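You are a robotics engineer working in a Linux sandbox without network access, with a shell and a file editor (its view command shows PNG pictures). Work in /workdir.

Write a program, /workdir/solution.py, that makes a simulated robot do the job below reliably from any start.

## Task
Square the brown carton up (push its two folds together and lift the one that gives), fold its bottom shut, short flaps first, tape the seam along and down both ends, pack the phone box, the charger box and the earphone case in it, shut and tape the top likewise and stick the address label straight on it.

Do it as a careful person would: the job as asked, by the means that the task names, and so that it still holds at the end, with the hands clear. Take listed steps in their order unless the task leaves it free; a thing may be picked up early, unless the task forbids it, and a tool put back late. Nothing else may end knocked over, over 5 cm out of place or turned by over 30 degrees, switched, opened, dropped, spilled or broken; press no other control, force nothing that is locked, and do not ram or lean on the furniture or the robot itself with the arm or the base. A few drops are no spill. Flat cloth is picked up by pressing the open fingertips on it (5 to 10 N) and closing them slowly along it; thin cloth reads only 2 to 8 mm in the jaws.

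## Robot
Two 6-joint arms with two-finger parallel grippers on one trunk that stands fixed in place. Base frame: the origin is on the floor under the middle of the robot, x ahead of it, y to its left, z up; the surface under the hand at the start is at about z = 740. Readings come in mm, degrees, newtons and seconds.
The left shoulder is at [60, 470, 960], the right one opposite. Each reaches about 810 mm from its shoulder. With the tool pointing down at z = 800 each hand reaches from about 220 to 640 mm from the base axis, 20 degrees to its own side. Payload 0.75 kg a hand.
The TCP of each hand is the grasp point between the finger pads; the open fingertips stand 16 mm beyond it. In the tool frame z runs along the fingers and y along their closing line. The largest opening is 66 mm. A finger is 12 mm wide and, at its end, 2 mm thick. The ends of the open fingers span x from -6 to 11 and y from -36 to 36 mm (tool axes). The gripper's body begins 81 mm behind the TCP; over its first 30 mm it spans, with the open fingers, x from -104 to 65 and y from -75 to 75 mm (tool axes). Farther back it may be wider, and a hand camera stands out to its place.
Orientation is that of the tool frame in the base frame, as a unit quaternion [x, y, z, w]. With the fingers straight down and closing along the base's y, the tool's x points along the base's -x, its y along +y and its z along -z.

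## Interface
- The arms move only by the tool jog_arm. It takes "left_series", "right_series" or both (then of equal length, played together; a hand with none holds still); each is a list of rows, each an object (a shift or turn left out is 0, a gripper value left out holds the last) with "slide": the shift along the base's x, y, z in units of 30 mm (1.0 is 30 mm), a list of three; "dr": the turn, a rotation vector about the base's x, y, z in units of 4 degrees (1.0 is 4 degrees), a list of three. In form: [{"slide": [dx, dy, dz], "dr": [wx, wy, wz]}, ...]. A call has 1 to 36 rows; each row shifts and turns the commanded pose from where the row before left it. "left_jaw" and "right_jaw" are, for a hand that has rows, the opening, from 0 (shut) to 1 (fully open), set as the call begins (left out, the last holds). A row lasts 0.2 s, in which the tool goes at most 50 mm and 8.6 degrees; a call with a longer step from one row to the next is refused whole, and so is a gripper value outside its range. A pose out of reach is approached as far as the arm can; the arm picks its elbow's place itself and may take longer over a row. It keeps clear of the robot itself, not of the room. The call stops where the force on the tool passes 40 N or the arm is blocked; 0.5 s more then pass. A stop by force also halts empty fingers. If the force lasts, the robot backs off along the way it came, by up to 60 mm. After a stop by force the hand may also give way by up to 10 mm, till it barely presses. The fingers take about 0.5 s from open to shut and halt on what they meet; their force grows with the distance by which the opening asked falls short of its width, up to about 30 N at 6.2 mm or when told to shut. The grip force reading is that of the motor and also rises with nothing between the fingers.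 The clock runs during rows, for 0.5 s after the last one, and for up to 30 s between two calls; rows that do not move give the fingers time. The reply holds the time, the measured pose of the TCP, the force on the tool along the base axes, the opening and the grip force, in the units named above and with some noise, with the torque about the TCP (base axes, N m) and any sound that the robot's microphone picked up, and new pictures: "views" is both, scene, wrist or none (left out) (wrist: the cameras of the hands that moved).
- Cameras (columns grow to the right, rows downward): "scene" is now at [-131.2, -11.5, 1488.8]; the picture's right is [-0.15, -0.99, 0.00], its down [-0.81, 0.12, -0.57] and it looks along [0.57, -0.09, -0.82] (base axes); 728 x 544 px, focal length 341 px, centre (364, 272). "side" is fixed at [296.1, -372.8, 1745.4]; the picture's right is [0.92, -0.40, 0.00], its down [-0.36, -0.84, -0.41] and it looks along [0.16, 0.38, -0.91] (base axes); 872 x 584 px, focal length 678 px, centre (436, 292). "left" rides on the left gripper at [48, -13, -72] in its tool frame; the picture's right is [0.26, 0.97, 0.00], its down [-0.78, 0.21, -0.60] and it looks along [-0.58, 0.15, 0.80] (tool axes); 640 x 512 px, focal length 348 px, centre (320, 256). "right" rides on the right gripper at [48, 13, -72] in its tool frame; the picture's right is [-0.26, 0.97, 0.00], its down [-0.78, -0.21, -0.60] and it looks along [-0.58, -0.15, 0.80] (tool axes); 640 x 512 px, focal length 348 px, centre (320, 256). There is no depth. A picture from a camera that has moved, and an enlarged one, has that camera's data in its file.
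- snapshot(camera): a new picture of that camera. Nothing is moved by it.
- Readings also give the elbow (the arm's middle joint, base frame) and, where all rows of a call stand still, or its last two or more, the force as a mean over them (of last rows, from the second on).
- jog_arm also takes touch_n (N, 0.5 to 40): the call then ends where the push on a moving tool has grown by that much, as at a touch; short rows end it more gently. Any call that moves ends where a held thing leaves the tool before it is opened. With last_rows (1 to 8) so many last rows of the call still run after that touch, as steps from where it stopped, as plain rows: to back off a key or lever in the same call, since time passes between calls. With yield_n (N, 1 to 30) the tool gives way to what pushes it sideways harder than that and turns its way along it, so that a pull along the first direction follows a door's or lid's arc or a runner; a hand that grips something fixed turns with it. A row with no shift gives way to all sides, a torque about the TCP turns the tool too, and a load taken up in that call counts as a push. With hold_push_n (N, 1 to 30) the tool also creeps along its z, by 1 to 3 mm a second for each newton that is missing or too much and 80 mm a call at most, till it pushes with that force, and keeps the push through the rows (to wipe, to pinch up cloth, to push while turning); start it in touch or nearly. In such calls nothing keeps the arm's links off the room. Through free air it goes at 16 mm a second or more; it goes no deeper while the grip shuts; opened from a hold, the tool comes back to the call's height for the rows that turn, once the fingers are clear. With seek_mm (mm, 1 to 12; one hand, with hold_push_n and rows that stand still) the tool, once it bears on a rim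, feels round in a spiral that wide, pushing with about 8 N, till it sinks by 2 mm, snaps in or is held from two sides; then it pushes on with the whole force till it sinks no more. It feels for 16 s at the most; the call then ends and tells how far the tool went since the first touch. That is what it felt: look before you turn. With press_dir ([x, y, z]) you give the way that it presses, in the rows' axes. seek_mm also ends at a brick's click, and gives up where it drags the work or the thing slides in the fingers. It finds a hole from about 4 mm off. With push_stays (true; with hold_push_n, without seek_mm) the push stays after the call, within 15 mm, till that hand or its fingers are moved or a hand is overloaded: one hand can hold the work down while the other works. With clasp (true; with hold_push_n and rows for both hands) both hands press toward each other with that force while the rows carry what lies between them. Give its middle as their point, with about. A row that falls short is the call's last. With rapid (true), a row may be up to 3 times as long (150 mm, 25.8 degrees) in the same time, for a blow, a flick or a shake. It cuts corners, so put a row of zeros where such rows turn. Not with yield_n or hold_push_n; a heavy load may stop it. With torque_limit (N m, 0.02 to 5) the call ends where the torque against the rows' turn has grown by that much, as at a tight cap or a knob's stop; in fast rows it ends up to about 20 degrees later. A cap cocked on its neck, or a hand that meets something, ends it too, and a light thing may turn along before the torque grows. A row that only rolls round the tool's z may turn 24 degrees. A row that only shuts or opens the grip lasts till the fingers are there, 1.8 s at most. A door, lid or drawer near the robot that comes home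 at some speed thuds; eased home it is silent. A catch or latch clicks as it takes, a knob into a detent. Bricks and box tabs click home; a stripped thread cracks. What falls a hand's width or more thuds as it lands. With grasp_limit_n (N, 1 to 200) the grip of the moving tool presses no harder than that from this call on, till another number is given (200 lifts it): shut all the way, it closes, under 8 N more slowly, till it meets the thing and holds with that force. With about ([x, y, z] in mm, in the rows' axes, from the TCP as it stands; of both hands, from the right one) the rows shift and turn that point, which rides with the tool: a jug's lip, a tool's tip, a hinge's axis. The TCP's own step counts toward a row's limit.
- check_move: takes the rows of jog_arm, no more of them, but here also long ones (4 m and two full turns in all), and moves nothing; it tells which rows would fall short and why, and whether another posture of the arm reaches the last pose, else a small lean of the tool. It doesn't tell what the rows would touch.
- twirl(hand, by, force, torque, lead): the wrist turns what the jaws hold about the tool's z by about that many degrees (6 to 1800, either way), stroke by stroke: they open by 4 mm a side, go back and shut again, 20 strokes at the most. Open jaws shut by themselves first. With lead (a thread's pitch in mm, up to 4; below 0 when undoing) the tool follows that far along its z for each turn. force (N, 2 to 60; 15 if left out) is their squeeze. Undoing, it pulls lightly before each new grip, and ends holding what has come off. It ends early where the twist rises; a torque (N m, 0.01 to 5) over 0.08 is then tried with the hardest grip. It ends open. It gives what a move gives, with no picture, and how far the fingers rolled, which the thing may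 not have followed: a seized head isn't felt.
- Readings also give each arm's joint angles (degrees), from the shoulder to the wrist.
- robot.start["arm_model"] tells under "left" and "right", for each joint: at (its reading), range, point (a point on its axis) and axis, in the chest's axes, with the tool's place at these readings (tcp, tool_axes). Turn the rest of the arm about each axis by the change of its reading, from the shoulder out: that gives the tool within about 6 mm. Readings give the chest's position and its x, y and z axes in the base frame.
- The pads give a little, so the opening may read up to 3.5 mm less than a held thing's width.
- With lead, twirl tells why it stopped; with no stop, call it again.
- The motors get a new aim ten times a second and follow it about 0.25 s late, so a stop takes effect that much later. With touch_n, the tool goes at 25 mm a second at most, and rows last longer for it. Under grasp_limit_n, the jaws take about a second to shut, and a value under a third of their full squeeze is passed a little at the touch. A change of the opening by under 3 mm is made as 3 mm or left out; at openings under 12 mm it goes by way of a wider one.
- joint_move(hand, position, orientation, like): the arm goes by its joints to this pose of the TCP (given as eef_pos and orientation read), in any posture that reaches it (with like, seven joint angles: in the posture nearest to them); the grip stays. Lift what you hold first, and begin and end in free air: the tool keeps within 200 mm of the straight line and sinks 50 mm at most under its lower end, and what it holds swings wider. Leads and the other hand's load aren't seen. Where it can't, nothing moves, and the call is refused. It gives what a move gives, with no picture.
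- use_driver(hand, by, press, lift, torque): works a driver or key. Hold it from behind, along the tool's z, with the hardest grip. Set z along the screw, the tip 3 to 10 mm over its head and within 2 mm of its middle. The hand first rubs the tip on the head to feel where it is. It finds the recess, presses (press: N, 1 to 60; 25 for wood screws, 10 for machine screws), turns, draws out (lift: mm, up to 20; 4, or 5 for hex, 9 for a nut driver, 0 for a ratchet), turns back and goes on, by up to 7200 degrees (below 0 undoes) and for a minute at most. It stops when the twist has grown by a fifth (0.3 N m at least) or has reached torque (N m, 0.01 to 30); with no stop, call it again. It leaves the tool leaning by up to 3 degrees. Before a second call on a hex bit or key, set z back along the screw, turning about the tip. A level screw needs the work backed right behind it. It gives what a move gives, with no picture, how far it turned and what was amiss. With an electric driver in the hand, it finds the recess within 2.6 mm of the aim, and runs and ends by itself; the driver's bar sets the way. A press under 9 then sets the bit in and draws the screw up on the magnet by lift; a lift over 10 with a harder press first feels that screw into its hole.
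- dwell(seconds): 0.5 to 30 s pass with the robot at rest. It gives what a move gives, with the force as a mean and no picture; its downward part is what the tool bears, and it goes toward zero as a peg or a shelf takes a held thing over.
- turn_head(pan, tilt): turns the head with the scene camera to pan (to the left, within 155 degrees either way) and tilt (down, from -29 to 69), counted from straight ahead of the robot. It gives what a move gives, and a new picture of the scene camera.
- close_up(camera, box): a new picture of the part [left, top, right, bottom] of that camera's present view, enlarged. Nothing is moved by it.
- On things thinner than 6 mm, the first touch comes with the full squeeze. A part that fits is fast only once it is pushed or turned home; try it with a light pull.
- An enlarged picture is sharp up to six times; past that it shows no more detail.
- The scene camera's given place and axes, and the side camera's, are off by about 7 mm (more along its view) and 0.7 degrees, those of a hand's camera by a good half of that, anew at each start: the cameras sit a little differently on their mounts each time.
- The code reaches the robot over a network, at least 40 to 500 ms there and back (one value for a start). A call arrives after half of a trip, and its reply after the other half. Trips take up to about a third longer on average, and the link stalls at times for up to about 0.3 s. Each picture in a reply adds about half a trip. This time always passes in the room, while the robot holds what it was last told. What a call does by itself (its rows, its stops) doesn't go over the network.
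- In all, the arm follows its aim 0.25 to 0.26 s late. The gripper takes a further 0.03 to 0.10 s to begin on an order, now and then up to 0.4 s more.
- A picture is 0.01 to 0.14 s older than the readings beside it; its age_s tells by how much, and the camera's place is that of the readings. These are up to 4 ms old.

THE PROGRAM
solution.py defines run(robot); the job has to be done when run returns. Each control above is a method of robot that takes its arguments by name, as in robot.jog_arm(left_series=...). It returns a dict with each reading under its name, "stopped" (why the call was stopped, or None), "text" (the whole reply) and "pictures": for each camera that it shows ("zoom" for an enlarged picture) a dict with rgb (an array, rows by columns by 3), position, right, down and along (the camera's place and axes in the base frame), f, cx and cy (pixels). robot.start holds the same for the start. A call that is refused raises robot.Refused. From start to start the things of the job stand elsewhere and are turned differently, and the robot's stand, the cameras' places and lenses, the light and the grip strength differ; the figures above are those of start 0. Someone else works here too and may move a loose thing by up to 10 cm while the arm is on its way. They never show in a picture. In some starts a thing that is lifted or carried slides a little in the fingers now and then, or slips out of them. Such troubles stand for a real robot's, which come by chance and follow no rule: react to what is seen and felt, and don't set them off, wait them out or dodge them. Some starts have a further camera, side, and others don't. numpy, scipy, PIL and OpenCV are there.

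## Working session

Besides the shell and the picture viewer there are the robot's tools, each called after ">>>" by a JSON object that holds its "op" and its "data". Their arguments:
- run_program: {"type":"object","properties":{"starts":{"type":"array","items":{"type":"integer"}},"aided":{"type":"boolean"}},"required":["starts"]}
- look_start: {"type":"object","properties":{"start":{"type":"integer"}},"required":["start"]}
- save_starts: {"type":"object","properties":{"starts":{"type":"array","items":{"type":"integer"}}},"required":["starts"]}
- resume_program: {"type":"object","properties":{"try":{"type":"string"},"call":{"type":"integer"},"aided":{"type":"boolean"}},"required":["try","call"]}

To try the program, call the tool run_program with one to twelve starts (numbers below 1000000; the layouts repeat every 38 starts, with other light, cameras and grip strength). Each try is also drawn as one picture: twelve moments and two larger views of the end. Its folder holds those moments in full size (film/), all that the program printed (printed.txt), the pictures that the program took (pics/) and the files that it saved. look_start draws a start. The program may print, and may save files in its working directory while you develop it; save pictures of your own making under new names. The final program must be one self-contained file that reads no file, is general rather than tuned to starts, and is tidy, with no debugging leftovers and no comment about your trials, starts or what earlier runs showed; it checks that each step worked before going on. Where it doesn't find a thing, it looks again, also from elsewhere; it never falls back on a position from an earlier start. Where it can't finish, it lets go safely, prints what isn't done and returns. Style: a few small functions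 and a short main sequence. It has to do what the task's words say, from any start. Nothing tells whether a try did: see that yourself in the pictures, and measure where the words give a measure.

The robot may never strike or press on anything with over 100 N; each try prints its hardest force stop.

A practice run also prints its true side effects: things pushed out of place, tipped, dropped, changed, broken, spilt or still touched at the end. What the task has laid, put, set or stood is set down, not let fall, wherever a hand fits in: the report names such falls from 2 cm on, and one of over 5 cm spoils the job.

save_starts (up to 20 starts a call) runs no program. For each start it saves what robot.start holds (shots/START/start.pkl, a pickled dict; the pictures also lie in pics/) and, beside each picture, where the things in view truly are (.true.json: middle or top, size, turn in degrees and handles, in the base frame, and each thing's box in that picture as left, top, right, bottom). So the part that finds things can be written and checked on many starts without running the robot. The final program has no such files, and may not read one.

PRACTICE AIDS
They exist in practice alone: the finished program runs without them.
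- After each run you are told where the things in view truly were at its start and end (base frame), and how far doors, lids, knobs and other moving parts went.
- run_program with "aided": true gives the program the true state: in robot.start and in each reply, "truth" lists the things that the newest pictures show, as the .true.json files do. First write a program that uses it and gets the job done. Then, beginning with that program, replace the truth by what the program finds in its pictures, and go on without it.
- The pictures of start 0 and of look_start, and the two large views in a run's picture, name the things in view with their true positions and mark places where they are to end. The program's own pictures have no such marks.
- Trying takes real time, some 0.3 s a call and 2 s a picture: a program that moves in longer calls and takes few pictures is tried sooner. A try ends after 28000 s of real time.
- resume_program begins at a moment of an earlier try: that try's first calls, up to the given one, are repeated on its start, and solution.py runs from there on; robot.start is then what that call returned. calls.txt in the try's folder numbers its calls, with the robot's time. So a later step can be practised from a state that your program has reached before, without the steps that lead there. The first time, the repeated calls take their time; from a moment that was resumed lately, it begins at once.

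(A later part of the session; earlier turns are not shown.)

```bash
cd /workdir && cat src/core.py
```

```text
"""Squares a flat carton up, tapes its bottom, packs it, tapes its top and labels it."""
import math
from collections import namedtuple
from functools import cache, cached_property, lru_cache
from itertools import combinations, islice, product

import cv2
import numpy as np
from scipy.spatial.transform import Rotation

X, Y, Z = np.eye(3)
ZERO = np.zeros(3)
TABLE = 740.0


class Trouble(Exception):
    """A step did not work out."""


# ---------------------------------------------------------------- geometry

# A place, an orientation, and the force that the hand is to exert there.
Pose = namedtuple('Pose', 'p R force', defaults=(ZERO,))
# A block on the table: the middle of its base, the way of its length, and its length, width and height.
Thing = namedtuple('Thing', 'centre along size')


def vec(*values):
    return np.array(values, float)


def norm(v):
    return math.hypot(*v)


def cross(a, b):
    return vec(a[1] * b[2] - a[2] * b[1], a[2] * b[0] - a[0] * b[2], a[0] * b[1] - a[1] * b[0])


def unit(v):
    return np.asarray(v, float) / norm(v)


def sin(degrees):
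    return math.sin(math.radians(degrees))


def cos(degrees):
    return math.cos(math.radians(degrees))


def wrap(degrees, period=360):
    return (degrees + period / 2) % period - period / 2


def level(yaw):
    """The horizontal direction with this yaw."""
    return vec(cos(yaw), sin(yaw), 0)


def compass(count):
    """Horizontal directions all round."""
    angles = (np.arange(count) + 0.5) * 2 * math.pi / count
    return np.c_[np.cos(angles), np.sin(angles), 0 * angles]


def yaw_of(v):
    return math.degrees(math.atan2(v[1], v[0]))


def at_height(p, z):
    return vec(p[0], p[1], z)


def rotation(degrees):
    return cv2.Rodrigues(np.radians(degrees))[0]


def turn(axis, degrees):
    return rotation(unit(axis) * degrees)


def turn_between(a, b):
    """Rotation vector in degrees that takes orientation a to b."""
    return np.degrees(Rotation.from_matrix(b @ a.T).as_rotvec())


def frame(z, x=None, y=None):
    """The orientation with this z axis whose x or y axis is nearest to the one given."""
    z = unit(z)
    x = unit(cross(cross(z, x) if y is None else y, z))
    return np.c_[x, cross(z, x), z]


def blend(a, b, s):
    return Pose(a.p + s * (b.p - a.p), rotation(turn_between(a.R, b.R) * s) @ a.R, a.force + s * (b.force - a.force))


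def shifted(pose, shift, force=ZERO):
    return Pose(pose.p + shift, pose.R, force)


def distances(points, thing):
    """How far points are from a thing."""
    local = (points - thing.centre) @ np.c_[thing.along, cross(Z, thing.along), Z]
    beyond = np.c_[np.abs(local[:, :2]) - np.divide(thing.size[:2], 2), local[:, 2] - thing.size[2]]
    return np.linalg.norm(np.maximum(beyond, 0), axis=1) + np.minimum(beyond.max(1), 0)


# ---------------------------------------------------------------- arms

SHOULDER = vec(60, -470, 960)       # of the right arm; the left one is its mirror image
UPPER_ARM, FOREARM, HAND, ELBOW_SET = 305.9, 300.0, 200.0, 11.31
JOINT_LOW = vec(-173, -102, 28, -176, 4, -176)      # the wrist is never taken through its stretched posture
JOINT_HIGH = vec(173, 68, 176, 176, 124, 176)
STIFFNESS = vec(1.5, 3.8, 3.4, 0.9, 1.8, 0.17) * 1000       # N mm per degree
FRICTION = vec(0.1, 0.62, 0.45, 0.2, 0.26, 0.2)             # degrees by which a moving joint trails
SAG = 7.6                                                   # N of its own weight that the arm does not make up for
FINGERTIPS = Pose(vec(0, 0, 16), np.eye(3))
# Balls that make up a hand without its fingers: x, y, z in the tool frame, and radius.
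HAND_BALLS = np.array([(0, -60, -96, 16), (0, 60, -96, 16), (0, -25, -100, 22), (0, 25, -100, 22), (46, 0, -78, 22),
                       (-55, 0, -102, 22), (-102, 0, -112, 26), (0, 0, -145, 36), (0, 0, -200, 34)], float)


class Arm:
    """Kinematics of one arm, and the aims that make its soft joints follow a path and press as asked.

    Poses are those of the working frame: the fingertips, or the part of a held thing that does the work.
    """

    def __init__(self, name):
        self.name = name
        self.side = 1 if name == 'left' else -1
        self.mirror = np.diag([1.0, -self.side, 1.0])
        self.camera = Camera(name, self)
        self.work, self.load, self.cargo = FINGERTIPS, 0.0, []
        self.force = ZERO
        self.offsets = np.zeros(6)      # true joint angles less their readings
        self.way = np.zeros(6)
        self.leads = np.array([-FRICTION, FRICTION])
        self.joints = self.goal = self.aim = self.width = None

    def tcp(self, q):
        upper, fore = 90 - q[1] - ELBOW_SET, 90 - q[1] - q[2]
        wrist = (level(q[0]) * (UPPER_ARM * cos(upper) + FOREARM * cos(fore))
                 + Z * (UPPER_ARM * sin(upper) + FOREARM * sin(fore)))
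        T = rotation(Z * q[0]) @ rotation(Y * -fore) @ rotation(X * q[3]) @ rotation(Y * q[4]) @ rotation(X * q[5])
        R = np.c_[-T[:, 2], T[:, 1], T[:, 0]]
        return Pose(self.mirror @ (SHOULDER + wrist + HAND * R[:, 2]), self.mirror @ R @ self.mirror)

    def pose_at(self, q):
        p, R, _ = self.tcp(q)
        return Pose(p + R @ self.work.p, R @ self.work.R)

    @property
    def pose(self):
        """Where the working frame is."""
        return self.pose_at(self.joints)

    @property
    def target(self):
        """Where the working frame was last sent."""
        return self.pose_at(self.goal)._replace(force=self.force)

    @property
    def busy(self):
        """Whether the hand holds something, or holds it down."""
        return bool(self.load) or self.force.any()

    def hold(self, pose, weight, cargo):
        """Makes the frame of a held thing, which is at this pose, the working frame; cargo is its balls in that frame."""
        p, R, _ = self.tcp(self.joints)
        self.work, self.load, self.cargo = Pose(R.T @ (pose.p - p), R.T @ pose.R), weight, cargo

    def holding_at(self, pose):
        """The working frame's pose when the fingertips are at this one."""
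        return Pose(pose.p + pose.R @ (self.work.p - FINGERTIPS.p), pose.R @ self.work.R)

    def release(self):
        self.work, self.load, self.cargo = FINGERTIPS, 0.0, []

    def posture(self, pose):
        """The joint angles that put the working frame at this pose; None if there are none."""
        R = pose.R @ self.work.R.T
        wrist = self.mirror @ (pose.p - R @ self.work.p - HAND * R[:, 2]) - SHOULDER
        span, out = norm(wrist), norm(wrist[:2])
        if not 60 < span < UPPER_ARM + FOREARM:
            return None
        upper = math.atan2(wrist[2], out) + math.acos((UPPER_ARM ** 2 + span ** 2 - FOREARM ** 2) / (2 * UPPER_ARM * span))
        fore = math.degrees(math.atan2(wrist[2] - UPPER_ARM * math.sin(upper), out - UPPER_ARM * math.cos(upper)))
        q1, q2 = yaw_of(wrist), 90 - math.degrees(upper) - ELBOW_SET
        R = self.mirror @ R @ self.mirror
        T = rotation(Y * fore) @ rotation(Z * -q1) @ np.c_[R[:, 2], R[:, 1], -R[:, 0]]
        q = vec(q1, q2, 90 - fore - q2, yaw_of((-T[2, 0], T[1, 0])), math.degrees(math.acos(np.clip(T[0, 0], -1, 1))),
                yaw_of((T[0, 2], T[0, 1])))
        return q if np.all(q - self.offsets > JOINT_LOW) and np.all(q - self.offsets < JOINT_HIGH) else None

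    def solve(self, pose, near=None):
        q = self.posture(pose)
        if q is None or near is not None and np.abs(q - near).max() > 50:
            raise Trouble(f'the {self.name} hand cannot reach {np.round(pose.p)}')
        return q

    def reaches(self, pose):
        """Whether the arm gets there with its elbow well bent and its wrist off its limits."""
        q = self.posture(pose)
        return q is not None and q[2] > 48 and q[4] > 13 and np.abs(q[[3, 5]]).max() < 162

    def homeward(self, point):
        """The horizontal direction from a point to the shoulder."""
        return unit(at_height(self.mirror @ SHOULDER - point, 0))

    def raised(self, pose, height):
        """A pose this far above another, tipped toward the shoulder if it can't be reached otherwise."""
        axis = cross(Z, self.homeward(pose.p))
        poses = [Pose(pose.p + height * Z, turn(axis, lean) @ pose.R) for lean in range(0, 45, 4)]
        return next(filter(self.reaches, poses), poses[0])

    def hand_balls(self, pose, opening):
        """The middles and radii of balls that make up the hand at this pose, with its fingers that far apart."""
        fingers = [(0, side * (opening / 2 + 0.1 * back), 16 - back, 3 + 0.17 * back) for side in (-1, 1) for back in (2, 25, 55)]
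        balls = np.vstack([HAND_BALLS, fingers])
        return pose.p + (balls[:, :3] - self.work.p) @ self.work.R @ pose.R.T, balls[:, 3]

    def clearance(self, pose, things, opening):
        """The least room between things and the hand with what it holds."""
        middles, radii = self.hand_balls(pose, opening)
        for middle, radius in self.cargo:
            middles, radii = np.vstack([middles, pose.p + pose.R @ middle]), np.r_[radii, radius]
        return min([(distances(middles, thing) - radii).min() for thing in things], default=math.inf)

    def limbs(self):
        """The arm as it stands, in groups of balls (middles, radii) whose hulls hold it."""
        q, (middles, radii) = self.joints, self.hand_balls(self.pose, self.width)
        elbow = self.mirror @ (SHOULDER + UPPER_ARM * (level(q[0]) * sin(q[1] + ELBOW_SET) + Z * cos(q[1] + ELBOW_SET)))
        middles, radii = np.vstack([middles, elbow, self.mirror @ SHOULDER]), np.r_[radii + 4, 55, 55]
        return [(middles[group], radii[group]) for group in ([0, 1, 4, 7, 8], [5, 6, 7], [9, 11, 0, 2], [12, 14, 1, 3], [8, 15], [15, 16])]

    def levers(self, q, point):
        """Shift in mm, per radian of each joint, of a point fixed in the tool frame."""
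        places = [self.tcp(q + 0.01 * step) for step in np.vstack([np.zeros(6), np.eye(6)])]
        places = np.array([p + R @ point for p, R, _ in places])
        return (places[1:] - places[0]) / math.radians(0.01)

    def lead_to(self, q, force):
        """The aim for the next row: ahead of q by what friction, weight and the wanted force take up."""
        step = q - self.goal
        self.way = np.clip(self.way + step / 0.08, -1, 1)
        self.goal, self.force = q, force
        torque = self.levers(q, vec(0, 0, -0.7 * HAND))[:, 2] * SAG
        if self.load or force.any():
            torque += self.levers(q, self.work.p) @ force + self.levers(q, self.work.p / 2)[:, 2] * self.load
        return self.tcp(q - self.offsets + (self.leads * [1 - self.way, 1 + self.way]).sum(0) / 2 + torque / STIFFNESS)

    def learn(self):
        """Takes from what the joints are off by, in free air, how far ahead their aims have to be."""
        error = self.goal - self.joints
        self.leads = self.leads + error * np.array([self.way < -0.5, self.way > 0.5])
        self.leads = np.clip(self.leads, -3 * FRICTION - 0.5, 3 * FRICTION + 0.5)
        self.way = np.where(np.abs(error) > 0.1, np.sign(error), self.way)

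    def set_offsets(self, offsets):
        self.joints, self.goal = self.joints + offsets - self.offsets, self.goal + offsets - self.offsets
        self.offsets = offsets

    def lag(self):
        """How far the working frame is short of where it was sent."""
        return self.target.p - self.pose.p


def row_count(a, b, mm, degrees):
    return max(1, math.ceil(max(norm(b.p - a.p) / mm, norm(turn_between(a.R, b.R)) / degrees,
                                norm(b.force - a.force) / 3) - 1e-6))


class Rig:
    """The robot, with moves along poses for one arm or both."""

    def __init__(self, robot):
        self.robot = robot
        self.left, self.right = self.arms = Arm('left'), Arm('right')
        self.head = Camera('scene')
        self.heard = []
        self.scene = Scene()
        self.read(robot.start)
        for arm in self.arms:
            self.restart(arm)
            arm.aim = Pose(arm.aim.p + 8 * Z, frame(-Z, y=Y))

    def read(self, reply):
        for arm in self.arms:
            if arm.name + '_width' in reply:
                arm.joints = np.delete(vec(*reply[arm.name + '_joint angles']), 2) + arm.offsets
                arm.width = reply[arm.name + '_width']
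        for line in reply['text'].split('\n'):
            if line.startswith('heard:'):
                self.heard += line[6:].replace(',', ' ').split()
        return reply

    def call(self, control, **arguments):
        try:
            return self.read(getattr(self.robot, control)(**arguments))
        except self.robot.Refused as refusal:
            raise Trouble(f'{control} was refused: {refusal}')

    @staticmethod
    def restart(arm):
        """After a stop the controller goes on from where the arm is."""
        arm.goal, arm.aim, arm.force = arm.joints, arm.tcp(arm.joints - arm.offsets), ZERO
        arm.way = np.zeros(6)

    def move(self, paths, speed=25, jaws=None, rest=0, **options):
        """Takes the arms along their paths, {arm: pose or poses}, in step; speed is in mm a row."""
        paths = {arm: [path] if isinstance(path, Pose) else list(path) for arm, path in paths.items()}
        here = {arm: arm.target for arm in paths}
        tracks = {arm: [(arm.goal, arm.force)] for arm in paths}
        for i in range(max(map(len, paths.values()))):
            there = {arm: path[min(i, len(path) - 1)] for arm, path in paths.items()}
            rows = max(row_count(here[arm], there[arm], speed, min(6, 2 + speed / 5)) for arm in paths)
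            for arm, track in tracks.items():
                for row in range(1, rows + 1):
                    pose = blend(here[arm], there[arm], row / rows)
                    track.append((arm.solve(pose, near=track[-1][0]), pose.force))
            here = there
        self.play({arm: track[1:] + track[-1:] * rest for arm, track in tracks.items()}, jaws, **options)

    def route(self, arm, pose, opening):
        """Joint angles, a row apart, on the lowest way to a pose that keeps the hand off the obstacles."""
        def room(q):
            return arm.clearance(arm.pose_at(q), obstacles, opening)

        end, obstacles, routes = arm.solve(pose), self.scene.obstacles(), []
        for height in (0, 40, 80, 130, 190):
            try:
                stops = [arm.goal] + [arm.solve(arm.raised(arm.pose_at(q), height)) for q in (arm.goal, end) if height] + [end]
            except Trouble:
                break
            route = [a + (b - a) * s for a, b in zip(stops, stops[1:])
                     for s in np.linspace(0, 1, 2 + int(np.abs((b - a) / vec(4, 4, 4, 7, 7, 8)).max()))[1:]]
            routes.append((min(map(room, route)), route))
            if routes[-1][0] > min(25, room(arm.goal) - 2, room(end) - 2):
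                break
        return max(routes, key=lambda route: route[0])[1]

    def swing(self, poses, jaws=None):
        """Takes the arms through free air to their poses, {arm: pose}."""
        routes = {arm: self.route(arm, pose, max(arm.width, (jaws or {}).get(arm, 0))) for arm, pose in poses.items()}
        rows = max(map(len, routes.values()))
        self.play({arm: [(route[min(row, len(route) - 1)], ZERO) for row in range(rows)] for arm, route in routes.items()}, jaws)

    def play(self, tracks, jaws=None, **options):
        """Sends rows that lead the arms through their tracks of (joint angles, force)."""
        series = {arm: [] for arm in tracks}
        for steps in zip(*tracks.values()):
            aims = {arm: arm.lead_to(*step) for arm, step in zip(tracks, steps)}
            parts = max(row_count(arm.aim, aim, 48, 8.3) for arm, aim in aims.items())
            for arm, aim in aims.items():
                series[arm] += parts * [{'slide': list((aim.p - arm.aim.p) / 30 / parts),
                                         'dr': list(turn_between(arm.aim.R, aim.R) / 4 / parts)}]
                arm.aim = aim
        options.update({arm.name + '_jaw': float(np.clip(mm / 66, 0, 1)) for arm, mm in (jaws or {}).items()})
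        for first in range(0, max(map(len, series.values())), 36):
            reply = self.call('jog_arm', **{arm.name + '_series': rows[first:first + 36]
                                            for arm, rows in series.items()}, **options)
            if reply['stopped'] or 'out of reach' in reply['text']:
                for arm in self.arms if reply['stopped'] else tracks:
                    self.restart(arm)
                raise Trouble(reply['stopped'] or 'an arm was in its own way or the other one\'s')

    def settle(self, *arms, within=1.5):
        """Corrects what the arms, in free air, are off by."""
        for _ in range(3):
            off = [arm for arm in arms if norm(arm.lag()) > within]
            if not off:
                break
            for arm in off:
                arm.learn()
            self.play({arm: [(arm.goal, arm.force)] for arm in off})

    def reach(self, paths, **options):
        self.move(paths, **options)
        self.settle(*paths)

    def feel(self, ways, most=30):
        """Edges the arms on the way they came, {arm: direction}, until each is held up; tells whether all were."""
        trails = {arm: [arm.pose.p @ way] for arm, way in ways.items()}
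        for _ in range(int(most / 3)):
            self.move({arm: shifted(arm.target, 3 * ways[arm], arm.force) for arm in trails})
            for arm, trail in list(trails.items()):
                trail.append(arm.pose.p @ ways[arm])
                if len(trail) > 2 and trail[-1] - trail[-3] < 2.2:
                    del trails[arm]
            if not trails:
                return True
        return False

    def grip(self, arm, opening, **options):
        """Sets the opening in mm and gives the fingers time."""
        self.play({arm: [(arm.goal, arm.force)] * 4}, {arm: opening}, **options)

    def retire(self, *arms):
        """Takes the hands that are not busy up and aside, out of the head's view of the table."""
        homes = {arm: Pose(vec(280, 520 * arm.side, 1060), frame(-Z, x=-X)) for arm in arms or self.arms if not arm.busy}
        away = {arm: home for arm, home in homes.items() if norm(arm.target.p - home.p) > 5}
        if away:
            self.swing(away)

    def wait(self, seconds):
        parts = math.ceil(seconds / 30)
        for _ in range(parts):
            self.call('dwell', seconds=seconds / parts)


def leaning(toward, lean, x=None, y=None):
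    """Fingers down, with the hand tipped toward this horizontal direction."""
    return frame(-Z * cos(lean) - toward * sin(lean), x=x, y=y)
```

```bash
cd /workdir && cat src/sight.py src/find.py
```

```text
# ---------------------------------------------------------------- cameras

# The right hand's camera in its tool frame, and a block round one finger.
HAND_CAMERA = Pose(vec(48, 13, -72), frame(vec(-0.58, -0.15, 0.8), x=vec(-0.26, 0.97, 0)))
FINGER = np.array([(x * way, y, z) for way in (1, -1) for x, y, z in
                   ((8, -2, 18), (8, 5, 18), (16, 14, -8), (26, 42, -45), (26, -2, -45), (26, -2, -75), (26, 42, -75))], float)
DIRECTIONS = np.arange(0, 180, 15)
# A picture with the camera that took it, the readings of the camera's arm, and the limbs of the others.
Shot = namedtuple('Shot', 'camera picture joints width limbs')


class Camera:
    """The head's camera or a hand's, and by how much it is off from where it is said to be."""

    def __init__(self, name, arm=None):
        self.name, self.arm = name, arm
        self.spread = vec(4, 4, 4, 0.4, 0.4, 0.4, 1.5, 0.5, 0.5, 3, 3, 3) if arm else vec(10, 10, 10, 0.7, 0.7, 0.7)
        self.errors = 0 * self.spread       # shift and turn on the mount, then the offsets of the arm's joints
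        self.whole = None

    def shot(self, rig, picture):
        readings = (self.arm.joints - self.arm.offsets, self.arm.width) if self.arm else (None, None)
        return Shot(self, picture, *readings, [limb for arm in rig.arms if arm is not self.arm for limb in arm.limbs()])

    def pose(self, shot, errors):
        """Where the camera truly was for a shot."""
        p, R = vec(*shot.picture['position']), frame(shot.picture['along'], x=shot.picture['right'])
        if not self.arm:
            return Pose(p + errors[:3], rotation(errors[3:]) @ R)
        read, true = self.arm.tcp(shot.joints), self.arm.tcp(shot.joints + errors[6:])
        return Pose(true.p + true.R @ (read.R.T @ (p - read.p) + errors[:3]), true.R @ rotation(errors[3:6]) @ read.R.T @ R)

    def aiming(self, place, point, roll=0.0):
        """The fingertips' pose that has this hand's camera at place, looking at point."""
        mirror = self.arm.mirror
        mount = mirror @ HAND_CAMERA.R @ np.diag([mirror[1, 1], 1, 1])
        R = frame(point - place, y=Z) @ turn(Z, roll) @ mount.T
        return Pose(place + R @ (FINGERTIPS.p - mirror @ HAND_CAMERA.p), R)


class View:
    """A picture, placed in the room."""

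    def __init__(self, shot):
        self.shot, self.rgb, self.f = shot, shot.picture['rgb'], shot.picture['f']
        self.centre = vec(shot.picture['cx'], shot.picture['cy']) - 0.5
        self.p, self.R, _ = shot.camera.pose(shot, shot.camera.errors)
        self.blurred = {}

    def pixels(self, points):
        local = (points - self.p) @ self.R
        return local[..., :2] / np.maximum(local[..., 2:], 1) * self.f + self.centre

    def rays(self, pixels):
        """Unit directions, in the camera's axes, through these pixels."""
        rays = np.c_[(pixels - self.centre) / self.f, np.ones(len(pixels))]
        return rays / np.linalg.norm(rays, axis=1, keepdims=True)

    @cached_property
    def free(self):
        """Where the robot is not in the picture."""
        free, arm = np.ones(self.rgb.shape[:2], np.uint8), self.shot.camera.arm
        hulls = [(middles + compass(10)[:, None] @ frame(middles[0] - self.p, x=self.R[:, 0]).T * radii[:, None]).reshape(-1, 3)
                 for middles, radii in self.shot.limbs]
        for side in (1, -1) if arm else ():
            p, R, _ = arm.tcp(self.shot.joints + arm.offsets)
            hulls.append(p + ((FINGER + Y * self.shot.width / 2) * (1, side, 1)) @ R.T)
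        for corners in hulls:
            if ((corners - self.p) @ self.R[:, 2]).mean() > 0:
                cv2.fillConvexPoly(free, cv2.convexHull(np.int32(np.clip(self.pixels(corners), -2e4, 2e4))), 0)
        return free

    @cached_property
    def features(self):
        """Rays through marked spots, and what these spots look like."""
        grey = np.log(cv2.cvtColor(self.rgb, cv2.COLOR_RGB2GRAY) + np.float32(12))
        even = np.uint8(np.clip(128 + 110 * (grey - cv2.GaussianBlur(grey, (0, 0), 25)), 0, 255))
        spots, looks = cv2.SIFT_create(1200, contrastThreshold=0.02, enable_precise_upscale=True,
                                       ).detectAndCompute(even, cv2.erode(self.free, np.ones((9, 9))))
        if len(spots) < 10:
            return np.zeros((0, 3)), np.zeros((0, 128))
        return self.rays(np.array([spot.pt for spot in spots])), np.sqrt(looks / looks.sum(1, keepdims=True))

    @cached_property
    def ridges(self):
        """For each of the directions, how clearly an edge runs that way through each pixel: from 0 to 1."""
        image = cv2.GaussianBlur(np.float32(self.rgb), (0, 0), 0.9)
        dx, dy = cv2.Sobel(image, -1, 1, 0), cv2.Sobel(image, -1, 0, 1)
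        slopes = (cv2.filter2D(dy * cos(angle) - dx * sin(angle), -1, streak(angle, 5)) for angle in DIRECTIONS)
        strengths = np.array([cv2.transform(slope * slope, np.ones((1, 3))) for slope in slopes])
        usual = np.exp(cv2.GaussianBlur(np.log(strengths.mean(0) + 4), (0, 0), 14))
        crests = [strength >= cv2.dilate(strength, np.uint8(streak(angle + 90, 1) > 0.1)) for strength, angle in zip(strengths, DIRECTIONS)]
        return (crests & (strengths > 0.6 * strengths.max(0))) * self.free * strengths / (strengths + 7 * usual)

    def nearness(self, reach):
        """The ridges, spread over about this many pixels, less what is found by chance."""
        reach = max(1, round(reach))
        if reach not in self.blurred:
            disc = cv2.getStructuringElement(cv2.MORPH_ELLIPSE, (reach // 2 * 2 + 1,) * 2)
            maps = [cv2.GaussianBlur(cv2.dilate(cv2.blur(ridge, (3, 3)) * 3 if reach > 2 else ridge, disc), (0, 0), reach / 2.5) for ridge in self.ridges]
            self.blurred[reach] = np.pad([near - cv2.blur(near, (8 * reach + 1,) * 2) for near in maps], ((0, 0), (1, 1), (1, 1))).astype(np.float16)
        return self.blurred[reach]

    def trace(self, points, ways):
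        """The pixels of points on edges, and the unit directions in which these edges run there."""
        pixels = self.pixels(points)
        ways = self.pixels(points + ways) - pixels
        return pixels, ways / (np.linalg.norm(ways, axis=-1, keepdims=True) + 1e-9)

    def sample(self, maps, pixels, ways):
        """The values of a padded stack of maps, one for each direction."""
        which = np.rint(np.arctan2(ways[..., 1], ways[..., 0]) / math.pi * len(DIRECTIONS)).astype(int) % len(DIRECTIONS)
        column, row = (np.clip(pixels[..., i] + 1.5, 0, maps.shape[2 - i] - 1).astype(int) for i in (0, 1))
        return maps[which, row, column].astype(np.float32)

    def shows(self, points):
        pixels = np.rint(np.clip(self.pixels(points), -1, self.rgb.shape[1::-1])).astype(int) + 1
        return np.pad(self.free, 1)[pixels[..., 1], pixels[..., 0]] > 0


def streak(angle, reach):
    """A kernel that averages along a line."""
    x, y = np.meshgrid(*[np.arange(-reach, reach + 1)] * 2)
    kernel = np.maximum(0, 1 - np.abs(y * cos(angle) - x * sin(angle))) * (np.hypot(x, y) < reach + 0.5)
    return np.float32(kernel / kernel.sum())


def look(rig, camera):
    """All that a camera sees."""
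    camera.whole = camera.shot(rig, rig.call('snapshot', camera=camera.name)['pictures'][camera.name])
    return View(camera.whole)


def look_at(rig, camera, point, radius):
    """What a camera sees within about this radius of a point, enlarged."""
    whole = View(camera.whole) if camera.whole and not camera.arm else look(rig, camera)
    size = vec(*whole.rgb.shape[1::-1])
    half = np.clip(radius * whole.f / norm(point - whole.p) / size[0], 1 / 12, 1 / 2) * size
    if half[0] > 0.4 * size[0] and camera.arm:
        return whole
    middle = np.clip(whole.pixels(point), half, size - half)
    box = [int(round(value)) for value in (*(middle - half), *(middle + half))]
    return View(camera.shot(rig, rig.call('close_up', camera=camera.name, box=box)['pictures']['zoom']))


# ---------------------------------------------------------------- calibration

def matches(a, b):
    """Pairs of rays with which two views see the same spots."""
    (rays_a, looks_a), (rays_b, looks_b) = a.features, b.features
    if not len(rays_a) or not len(rays_b) or norm(a.p - b.p) < 20:
        return np.zeros((0, 6))
    alike = looks_a @ looks_b.T
    partner, (second, best) = alike.argmax(1), np.partition(alike, -2, axis=1)[:, -2:].T
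    sure = (alike.argmax(0)[partner] == np.arange(len(partner))) & (1 - best < 0.64 * (1 - second))
    pairs = np.c_[rays_a[sure], rays_b[partner[sure]]]
    pairs = pairs[np.abs(miss(b.p - a.p, pairs[:, :3] @ a.R.T, pairs[:, 3:] @ b.R.T)) < 12]
    if len(pairs) < 14:
        return pairs[:0]
    agree = cv2.findEssentialMat(pairs[:, :2] / pairs[:, 2:3], pairs[:, 3:5] / pairs[:, 5:], np.eye(3), cv2.RANSAC, 0.999, 0.003)[1]
    agree = np.zeros(len(pairs), bool) if agree is None else agree.ravel() > 0
    return pairs[agree] if agree.sum() > max(12, 0.4 * len(pairs)) else pairs[:0]


def miss(baseline, rays_a, rays_b):
    """By how many degrees pairs of rays from two places fail to meet."""
    scale = np.sqrt((np.cross(baseline, rays_a) ** 2 + np.cross(baseline, rays_b) ** 2).sum(-1) + 1e-6)
    return np.degrees((baseline * np.cross(rays_a, rays_b)).sum(-1) / scale)


def fit(residuals, start, spread, scales):
    """Robust least squares, less tolerant with each scale, for values that lie within about spread of start.

    Gives the values, and how uncertain they still are.
    """
    values = start
    for scale in scales:
        now = residuals(values)
        slopes = np.array([residuals(values + step) - now for step in np.diag(spread * 1e-3)]) * 1e3
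        weighted = slopes / (1 + (now / scale) ** 2) ** 2 / scale ** 2
        covariance = np.linalg.inv(weighted @ slopes.T + np.eye(len(start)))
        values = values - spread * (covariance @ (weighted @ now + (values - start) / spread))
    return values, spread * np.sqrt(np.diag(covariance))


def fit_cameras(cameras, views):
    """Finds the errors of cameras and joints that make the views agree; tells how uncertain the wrists still are, in degrees."""
    found = [(i, j, matches(views[i], views[j])[:120]) for i, j in combinations(range(len(views)), 2)]
    first, second = np.repeat([(i, j) for i, j, _ in found], [len(pairs) for _, _, pairs in found], axis=0).T
    pairs = np.vstack([pairs for _, _, pairs in found])
    spread = np.concatenate([camera.spread for camera in cameras])

    def errors_in(values):
        return dict(zip(cameras, np.split(values, np.cumsum([len(camera.spread) for camera in cameras]))))

    def misses(values):
        errors = errors_in(values)
        poses = [view.shot.camera.pose(view.shot, errors[view.shot.camera]) for view in views]
        p, R = np.array([pose.p for pose in poses]), np.array([pose.R for pose in poses])
        return miss(p[second] - p[first], np.einsum('nij,nj->ni', R[first], pairs[:, :3]), np.einsum('nij,nj->ni', R[second], pairs[:, 3:]))

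    values, doubt = fit(misses, 0 * spread, spread, (5, 4, 2, 1, 0.5, 0.3, 0.2, 0.15, 0.15))
    for camera, errors in errors_in(values).items():
        camera.errors = errors
        if camera.arm:
            camera.arm.set_offsets(errors[6:])
    return max(doubts[9:11].max() for camera, doubts in errors_in(doubt).items() if camera.arm)


def calibration_poses(arm):
    """Varied poses, high over the table, from which a hand's camera sees the printed things at the back."""
    draw = np.random.default_rng(0).uniform
    while True:
        place = vec(draw(250, 520), 140 * arm.side - 110 + draw(-190, 190), draw(940, 1120))
        point = vec(draw(520, 700), 110 * arm.side - 70 + draw(-200, 200), 800)
        pose = arm.camera.aiming(place, point, draw(-150, 150))
        q = arm.posture(pose)
        if (q is not None and q[2] > 55 and q[4] > 22 and np.abs(q[[3, 5]]).max() < 135 and pose.p[0] < 520
                and arm.clearance(pose, [Thing(TABLE * Z, X, (2000, 2000, 100))], 66) > 45):
            yield pose


def calibrate(rig):
    """Learns from pictures how far the joints' readings and the cameras' places are off."""
    rig.retire()
    rig.head.whole = rig.head.shot(rig, rig.call('turn_head', pan=-11, tilt=52)['pictures']['scene'])
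    views = [look_at(rig, rig.head, point, 290) for point in (vec(680, -260, 830), vec(640, 200, 810), vec(420, 60, TABLE))]
    poses = {arm: calibration_poses(arm) for arm in rig.arms}
    for count in (10, 8):
        for arm in rig.arms:
            for pose in sorted(islice(poses[arm], count), key=lambda pose: arm.solve(pose)[5]):
                rig.swing({arm: pose})
                views.append(look(rig, arm.camera))
            rig.retire(arm)
        doubt = fit_cameras([rig.head, rig.left.camera, rig.right.camera], views)
        if doubt < 0.15:
            return
    raise Trouble('the cameras show too little to calibrate the arms')


def views_of(rig, point, radius):
    """Ever more views of a place: the head's with the free hands out of the way, a wider one, then these hands' own, too."""
    rig.retire()
    yield [look_at(rig, rig.head, point, radius)]
    views = [look_at(rig, rig.head, point, 1.3 * radius)]
    yield views
    for arm in sorted((arm for arm in rig.arms if not arm.busy), key=lambda arm: -arm.side * point[1]):
        place = point + arm.homeward(point) * max(170, norm(arm.mirror @ SHOULDER - point) - 470)
        rig.swing({arm: arm.camera.aiming(at_height(place, 1120), point)}, jaws={arm: 66})
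        views = views + [look(rig, arm.camera)]
        rig.retire(arm)
        yield views
# ---------------------------------------------------------------- finding things by their edges

# Points on the edges of something, the ways these edges run, and the blocks (middle, axes, half sizes) that can hide them.
# A model makes such a shape from some values, the first of them x, y and yaw, and from the place of the eye.
Shape = namedtuple('Shape', 'points ways blocks')
# A model's values, and how well its edges then agree with the pictures.
Match = namedtuple('Match', 'values score')


@cache
def block_edges(size, spacing):
    points, ways = [], []
    for axis, length in enumerate(size):
        count = round(length / spacing)
        for corner in {(a * size[axis - 2] / 2, b * size[axis - 1] / 2) for a in (-1, 1) for b in (-1, 1)}:
            points += [np.roll((length * ((i + 0.5) / count - 0.5), *corner), axis) for i in range(count)]
            ways += count * [np.eye(3)[axis]]
    return np.array(points), np.array(ways)


def block(middle, size, axes=np.eye(3), spacing=8):
    points, ways = block_edges(size, spacing)
    return Shape(middle + points @ axes.T, ways @ axes.T, [(middle, axes, np.divide(size, 2))])


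def ring(middle, radius, count):
    return Shape(middle + compass(count) * radius, np.cross(Z, compass(count)), [])


def drum(middle, radius, width, eye, count):
    """The near face of a cylinder about z, the half of its far rim that shows, and its sides."""
    near, facing = Z * math.copysign(width / 2, eye[2] - middle[2]), turn(Z, yaw_of(eye - middle) - 90)
    rim = compass(count)[:count // 2] @ facing.T
    sides = [middle + facing[:, 0] * radius * side + near * part for side in (-1, 1) for part in np.linspace(-0.8, 0.8, 6)]
    return joined(ring(middle + near, radius, count), Shape(middle - near + rim * radius, np.cross(Z, rim), []), Shape(sides, 12 * [Z], []))


def pebble(middle, size, eye):
    """The outline of a block with well rounded edges."""
    reach = compass(90) @ frame(middle - eye, x=vec(1, 0.1, 0)).T * np.divide(size, 2)
    rim = np.cbrt(reach) / (np.abs(reach) ** (4 / 3)).sum(1, keepdims=True) ** 0.25 * np.divide(size, 2)
    run = np.cumsum(np.linalg.norm(rim - np.roll(rim, 1, axis=0), axis=1))
    points = np.array([np.interp(np.linspace(0, run[-1], 41), run, column, period=run[-1]) for column in rim.T]).T
    return Shape(middle + (points[1:] + points[:-1]) / 2, np.diff(points, axis=0), [])


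def joined(*shapes):
    return Shape(np.vstack([shape.points for shape in shapes]), np.vstack([shape.ways for shape in shapes]),
                 [solid for shape in shapes for solid in shape.blocks])


def placed(shape, p, R):
    return Shape(p + shape.points @ R.T, shape.ways @ R.T, [(p + R @ middle, R @ axes, half) for middle, axes, half in shape.blocks])


def on_table(make):
    """The model of a thing that stands on the table; make gives its shape from the eye's place and the further values."""
    def model(values, eye):
        p, R = vec(*values[:2], TABLE), turn(Z, values[2])
        return placed(make((eye - p) @ R, *values[3:]), p, R)
    return model


def in_sight(view, shape):
    """Which points of a shape none of its own blocks hides."""
    clear = np.ones(len(shape.points), bool)
    for middle, axes, half in shape.blocks:
        starts, ends = (shape.points - middle) @ axes, (view.p - middle) @ axes
        crossings = (np.multiply.outer((-1, 1), np.maximum(half - 0.3, 0))[:, None] - starts) / (ends - starts + 1e-9)
        enter, leave = crossings.min(0).max(1), crossings.max(0).min(1)
        clear &= (leave <= np.maximum(enter, 0)) | (enter > 1)
    return np.flatnonzero(clear)


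def agreement(views, model, values, tolerance, shifts=ZERO[None], most=1000):
    """How well the edges of a model, moved by each of the shifts, lie on those in the views."""
    total, count = 0.0, 0
    for view in views:
        shape = model(values, view.p)
        chosen = in_sight(view, shape)
        chosen = chosen[::1 + len(chosen) // most]
        near = view.nearness(tolerance * view.f / 100 / math.ceil(norm(shape.points.mean(0) - view.p) / 100))
        points = shape.points[chosen] + shifts[:, None]
        total += view.sample(near, *view.trace(points, shape.ways[chosen])).sum(1)
        count += 0.3 * len(chosen) + 0.7 * view.shows(points).sum(1)
    return total / count


def scan(views, model, guess, reach, swing, step, keep=1):
    """The best few places, within reach in x and y and swing in yaw of a guess, on a grid with this step in mm."""
    shifts = np.array([(x, y, 0) for x in steps(reach[0], step) for y in steps(reach[1], step)])
    radius = np.linalg.norm(model(guess, views[0].p).points[:, :2] - guess[:2], axis=1).max()
    moves = [np.pad(vec(0, 0, yaw), (0, len(guess) - 3)) for yaw in steps(swing, math.degrees(1.3 * step / radius))]
    scores = np.array([agreement(views, model, guess + move, step, shifts, 100 if len(shifts) > 200 else 300) for move in moves])
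    best = []
    for _ in range(keep):
        i, j = np.unravel_index(scores.argmax(), scores.shape)
        best.append(guess + moves[i] + np.pad(shifts[j], (0, len(guess) - 3)))
        scores[max(0, i - 2):i + 3, np.linalg.norm(shifts - shifts[j], axis=1) < 2.5 * step] = -1
    return best


def tune(views, model, values, index, options):
    """The values with one of them changed to the option that suits the views best."""
    options = [np.where(np.arange(len(values)) == index, option, values) for option in options]
    return max(options, key=lambda option: agreement(views, model, option, 4)[0] - 2e-4 * abs(option - values)[index])


def steps(reach, step):
    return np.linspace(-reach, reach, 2 * math.ceil(reach / step) + 1)


def refine(views, model, values, spread, reaches=(4, 2.5, 1.5)):
    """Draws the edges of a model onto the nearest clear ones, within these reaches in mm."""
    for reach in reaches:
        pulls = []
        for view in views:
            shape = model(values, view.p)
            chosen = in_sight(view, shape)
            scale = view.f / norm(shape.points.mean(0) - view.p)
            pixels, ways = view.trace(shape.points[chosen], shape.ways[chosen])
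            normals, offsets = ways[:, ::-1] * (-1, 1), steps(max(2, 1.5 * reach * scale), 0.5)
            clarity = view.sample(view.nearness(1), pixels + normals * offsets[:, None, None], ways)
            nearest = (clarity * np.exp(-(offsets[:, None] / offsets[-1]) ** 2)).argmax(0)
            weights = np.maximum(clarity[nearest, np.arange(len(chosen))], 0) * min(1, 1 / scale)
            pulls.append((view, chosen, pixels + normals * offsets[nearest, None], normals * weights[:, None]))

        def residuals(values):
            return np.concatenate([((view.pixels(model(values, view.p).points[chosen]) - goals) * normals).sum(1)
                                   for view, chosen, goals, normals in pulls])

        values = fit(residuals, values, spread, (reach / 2, reach / 4))[0]
    return Match(values, np.mean([agreement(views, model, values, tolerance) for tolerance in (2, 5)]))


def locate(views, model, guesses, reach, swing, step=6, keep=2, spread=vec(10, 10, 5)):
    """The best match of a model within reach and swing of some guesses."""
    found = [values for guess in guesses for values in scan(views, model, guess, reach, swing, step, keep)]
    found = [scan(views, model, values, (step, step), min(swing, 5), 3)[0] for values in found]
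    return max((refine(views, model, values, spread) for values in found), key=lambda match: match.score)


def plan_of(view, tint, x, y, height=0.0):
    """A weighted sum of log red, green and blue, on a level grid."""
    points = np.dstack(np.meshgrid(x, y, [TABLE + height], indexing='ij'))
    shade = np.log(view.rgb + np.float32(12)) @ np.float32(tint)
    return cv2.remap(shade, np.float32(view.pixels(points)), None, cv2.INTER_LINEAR, None, cv2.BORDER_REPLICATE)


def contrasts(view, kind, middle, reach):
    """The places within reach of a middle, and by how much the colour of this kind of thing stands out at each."""
    x, y = (middle[i] + steps(reach[i] + 60, 4) for i in (0, 1))
    plan = plan_of(view, kind.tint, x, y, kind.height)
    contrast = cv2.GaussianBlur(plan, (0, 0), kind.radius / 8) - cv2.GaussianBlur(plan, (0, 0), kind.radius / 3)
    return np.dstack(np.meshgrid(x, y, indexing='ij'))[12:-12, 12:-12], contrast[12:-12, 12:-12]


def search(views, kind, guess, reach, swing):
    """The best match in outline and colour of a kind of thing, among the places that either points to."""
    def match_near(place):
        values, score = locate(views, kind.model, [vec(*place[:2], guess[2])], (45, 45), swing, 5)
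        return Match(values, score * np.clip(max(contrasts(view, kind, values, (8, 8))[1].max() for view in views) / 0.12, 0, 1))

    places, contrast = contrasts(views[0], kind, guess, reach)
    peaks = contrast >= cv2.dilate(contrast, np.ones((15, 15)))
    places = [*places[peaks][np.argsort(-contrast[peaks])[:3]], *scan(views, kind.model, guess, reach, swing, 8, 3)]
    return max(map(match_near, places), key=lambda match: match.score)


# ---------------------------------------------------------------- what the things look like

LONG, SHORT, WALL, FLAP, CARD = 220.0, 150.0, 96.0, 76.0, 3.3      # inner sizes of the carton, and its thickness
SIZES = {'phone box': (140, 58, 34), 'charger box': (75, 50, 34), 'earphone case': (58, 46, 24), 'label': (114, 76, 75)}
# The gun's frame: the origin in the roller, x from the handle to the roller, y to the blade's side.
GUN_HANDLE, GUN_HUB, GUN_HEIGHT = vec(-235, 32.6, 0), vec(-105.2, 59.7, 0), 29.0
UPRIGHT, SHUT = (0, 0, 0, 0), (90, 90, 90, 90)


def tube(skew, upper=UPRIGHT, lower=UPRIGHT):
    """The carton about its middle, skew degrees off square, with its flaps folded in by these angles from side x on."""
    a, b, parts = X * LONG / 2, level(90 + skew) * SHORT / 2, []
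    for side, (middle, half) in enumerate(((a, b), (b, -a), (-a, -b), (-b, a))):
        along, outward, length, hinge = unit(half), cross(unit(half), Z), (SHORT, LONG)[side % 2], WALL / 2 - (3.7, 0)[side % 2]
        middle = middle + outward * CARD / 2
        parts.append(block(middle, (length, CARD, 2 * hinge), np.c_[along, outward, Z], 10))
        for up, angle in ((Z, upper[side]), (-Z, lower[side])):
            way = up * cos(angle) - outward * sin(angle)
            parts.append(block(middle + up * hinge + way * FLAP / 2, (length - 5, CARD, FLAP), np.c_[along, cross(way, along), way], 10))
    return joined(*parts)


@lru_cache
def lying_tube(opening):
    """The carton on a long wall, its left fold toward x, with the middle of that wall where it is when the carton is flat."""
    return placed(tube(90 - opening), vec(SHORT / 2 * (1 - cos(opening)), 0, CARD + SHORT / 2 * sin(opening)), np.c_[X, Z, -Y])


def gun_shape(eye):
    return joined(drum(GUN_HUB, 54, 48, eye, 48), ring(GUN_HUB + 24 * Z, 38, 36), drum(ZERO, 12, 52, eye, 16),
                  block(GUN_HANDLE + 5 * X, (125, 22, 26), spacing=6))


# A model, and the thing's most telling patch: weights of log red, green and blue that mark it, its height and its radius.
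Kind = namedtuple('Kind', 'model tint height radius')
KINDS = {
    'phone box': Kind(on_table(lambda eye: block(17 * Z, SIZES['phone box'], spacing=6)), (-0.2, 0.4, 0.6), 28, 45),
    'charger box': Kind(on_table(lambda eye: block(17 * Z, SIZES['charger box'], spacing=4)), (1, -0.5, -0.3), 12, 28),
    'earphone case': Kind(on_table(lambda eye: pebble(12 * Z, (59, 46.5, 26), eye)), (-0.7, 1, -0.3), 14, 24),
    'label': Kind(on_table(lambda eye: block(75 * Z, (114, 76, 0), spacing=5)), (0.3, 0.3, 0.4), 75, 38),
    'tape gun': Kind(on_table(lambda eye: placed(gun_shape(eye - GUN_HEIGHT * Z + GUN_HUB), GUN_HEIGHT * Z - GUN_HUB, np.eye(3))), (-1, 0, 1), 54, 30),
}
LYING = on_table(lambda eye, opening=2: lying_tube(opening))
BOTTOM_UP = on_table(lambda eye, skew, *flaps: placed(tube(skew, flaps), Z * (FLAP + WALL / 2), np.eye(3)))
TOP_UP = on_table(lambda eye, skew, *flaps: placed(tube(skew, flaps, SHUT), Z * (CARD / 2 + WALL / 2), np.eye(3)))


def bare_wood(view):
    """The x at which the table begins, and the y at which the mat does."""
    x, y = np.arange(200, 400, 4), np.arange(130, 330, 4)
    edge = x[np.diff(np.percentile(plan_of(view, (1, 0, -1), x, np.arange(-400, 150, 8)), 35, axis=1)).argmax()] + 14
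    return edge, y[np.diff(np.median(plan_of(view, (-1, 0, 1), edge + np.arange(20, 260, 6), y), axis=0)).argmax()] + 2
```

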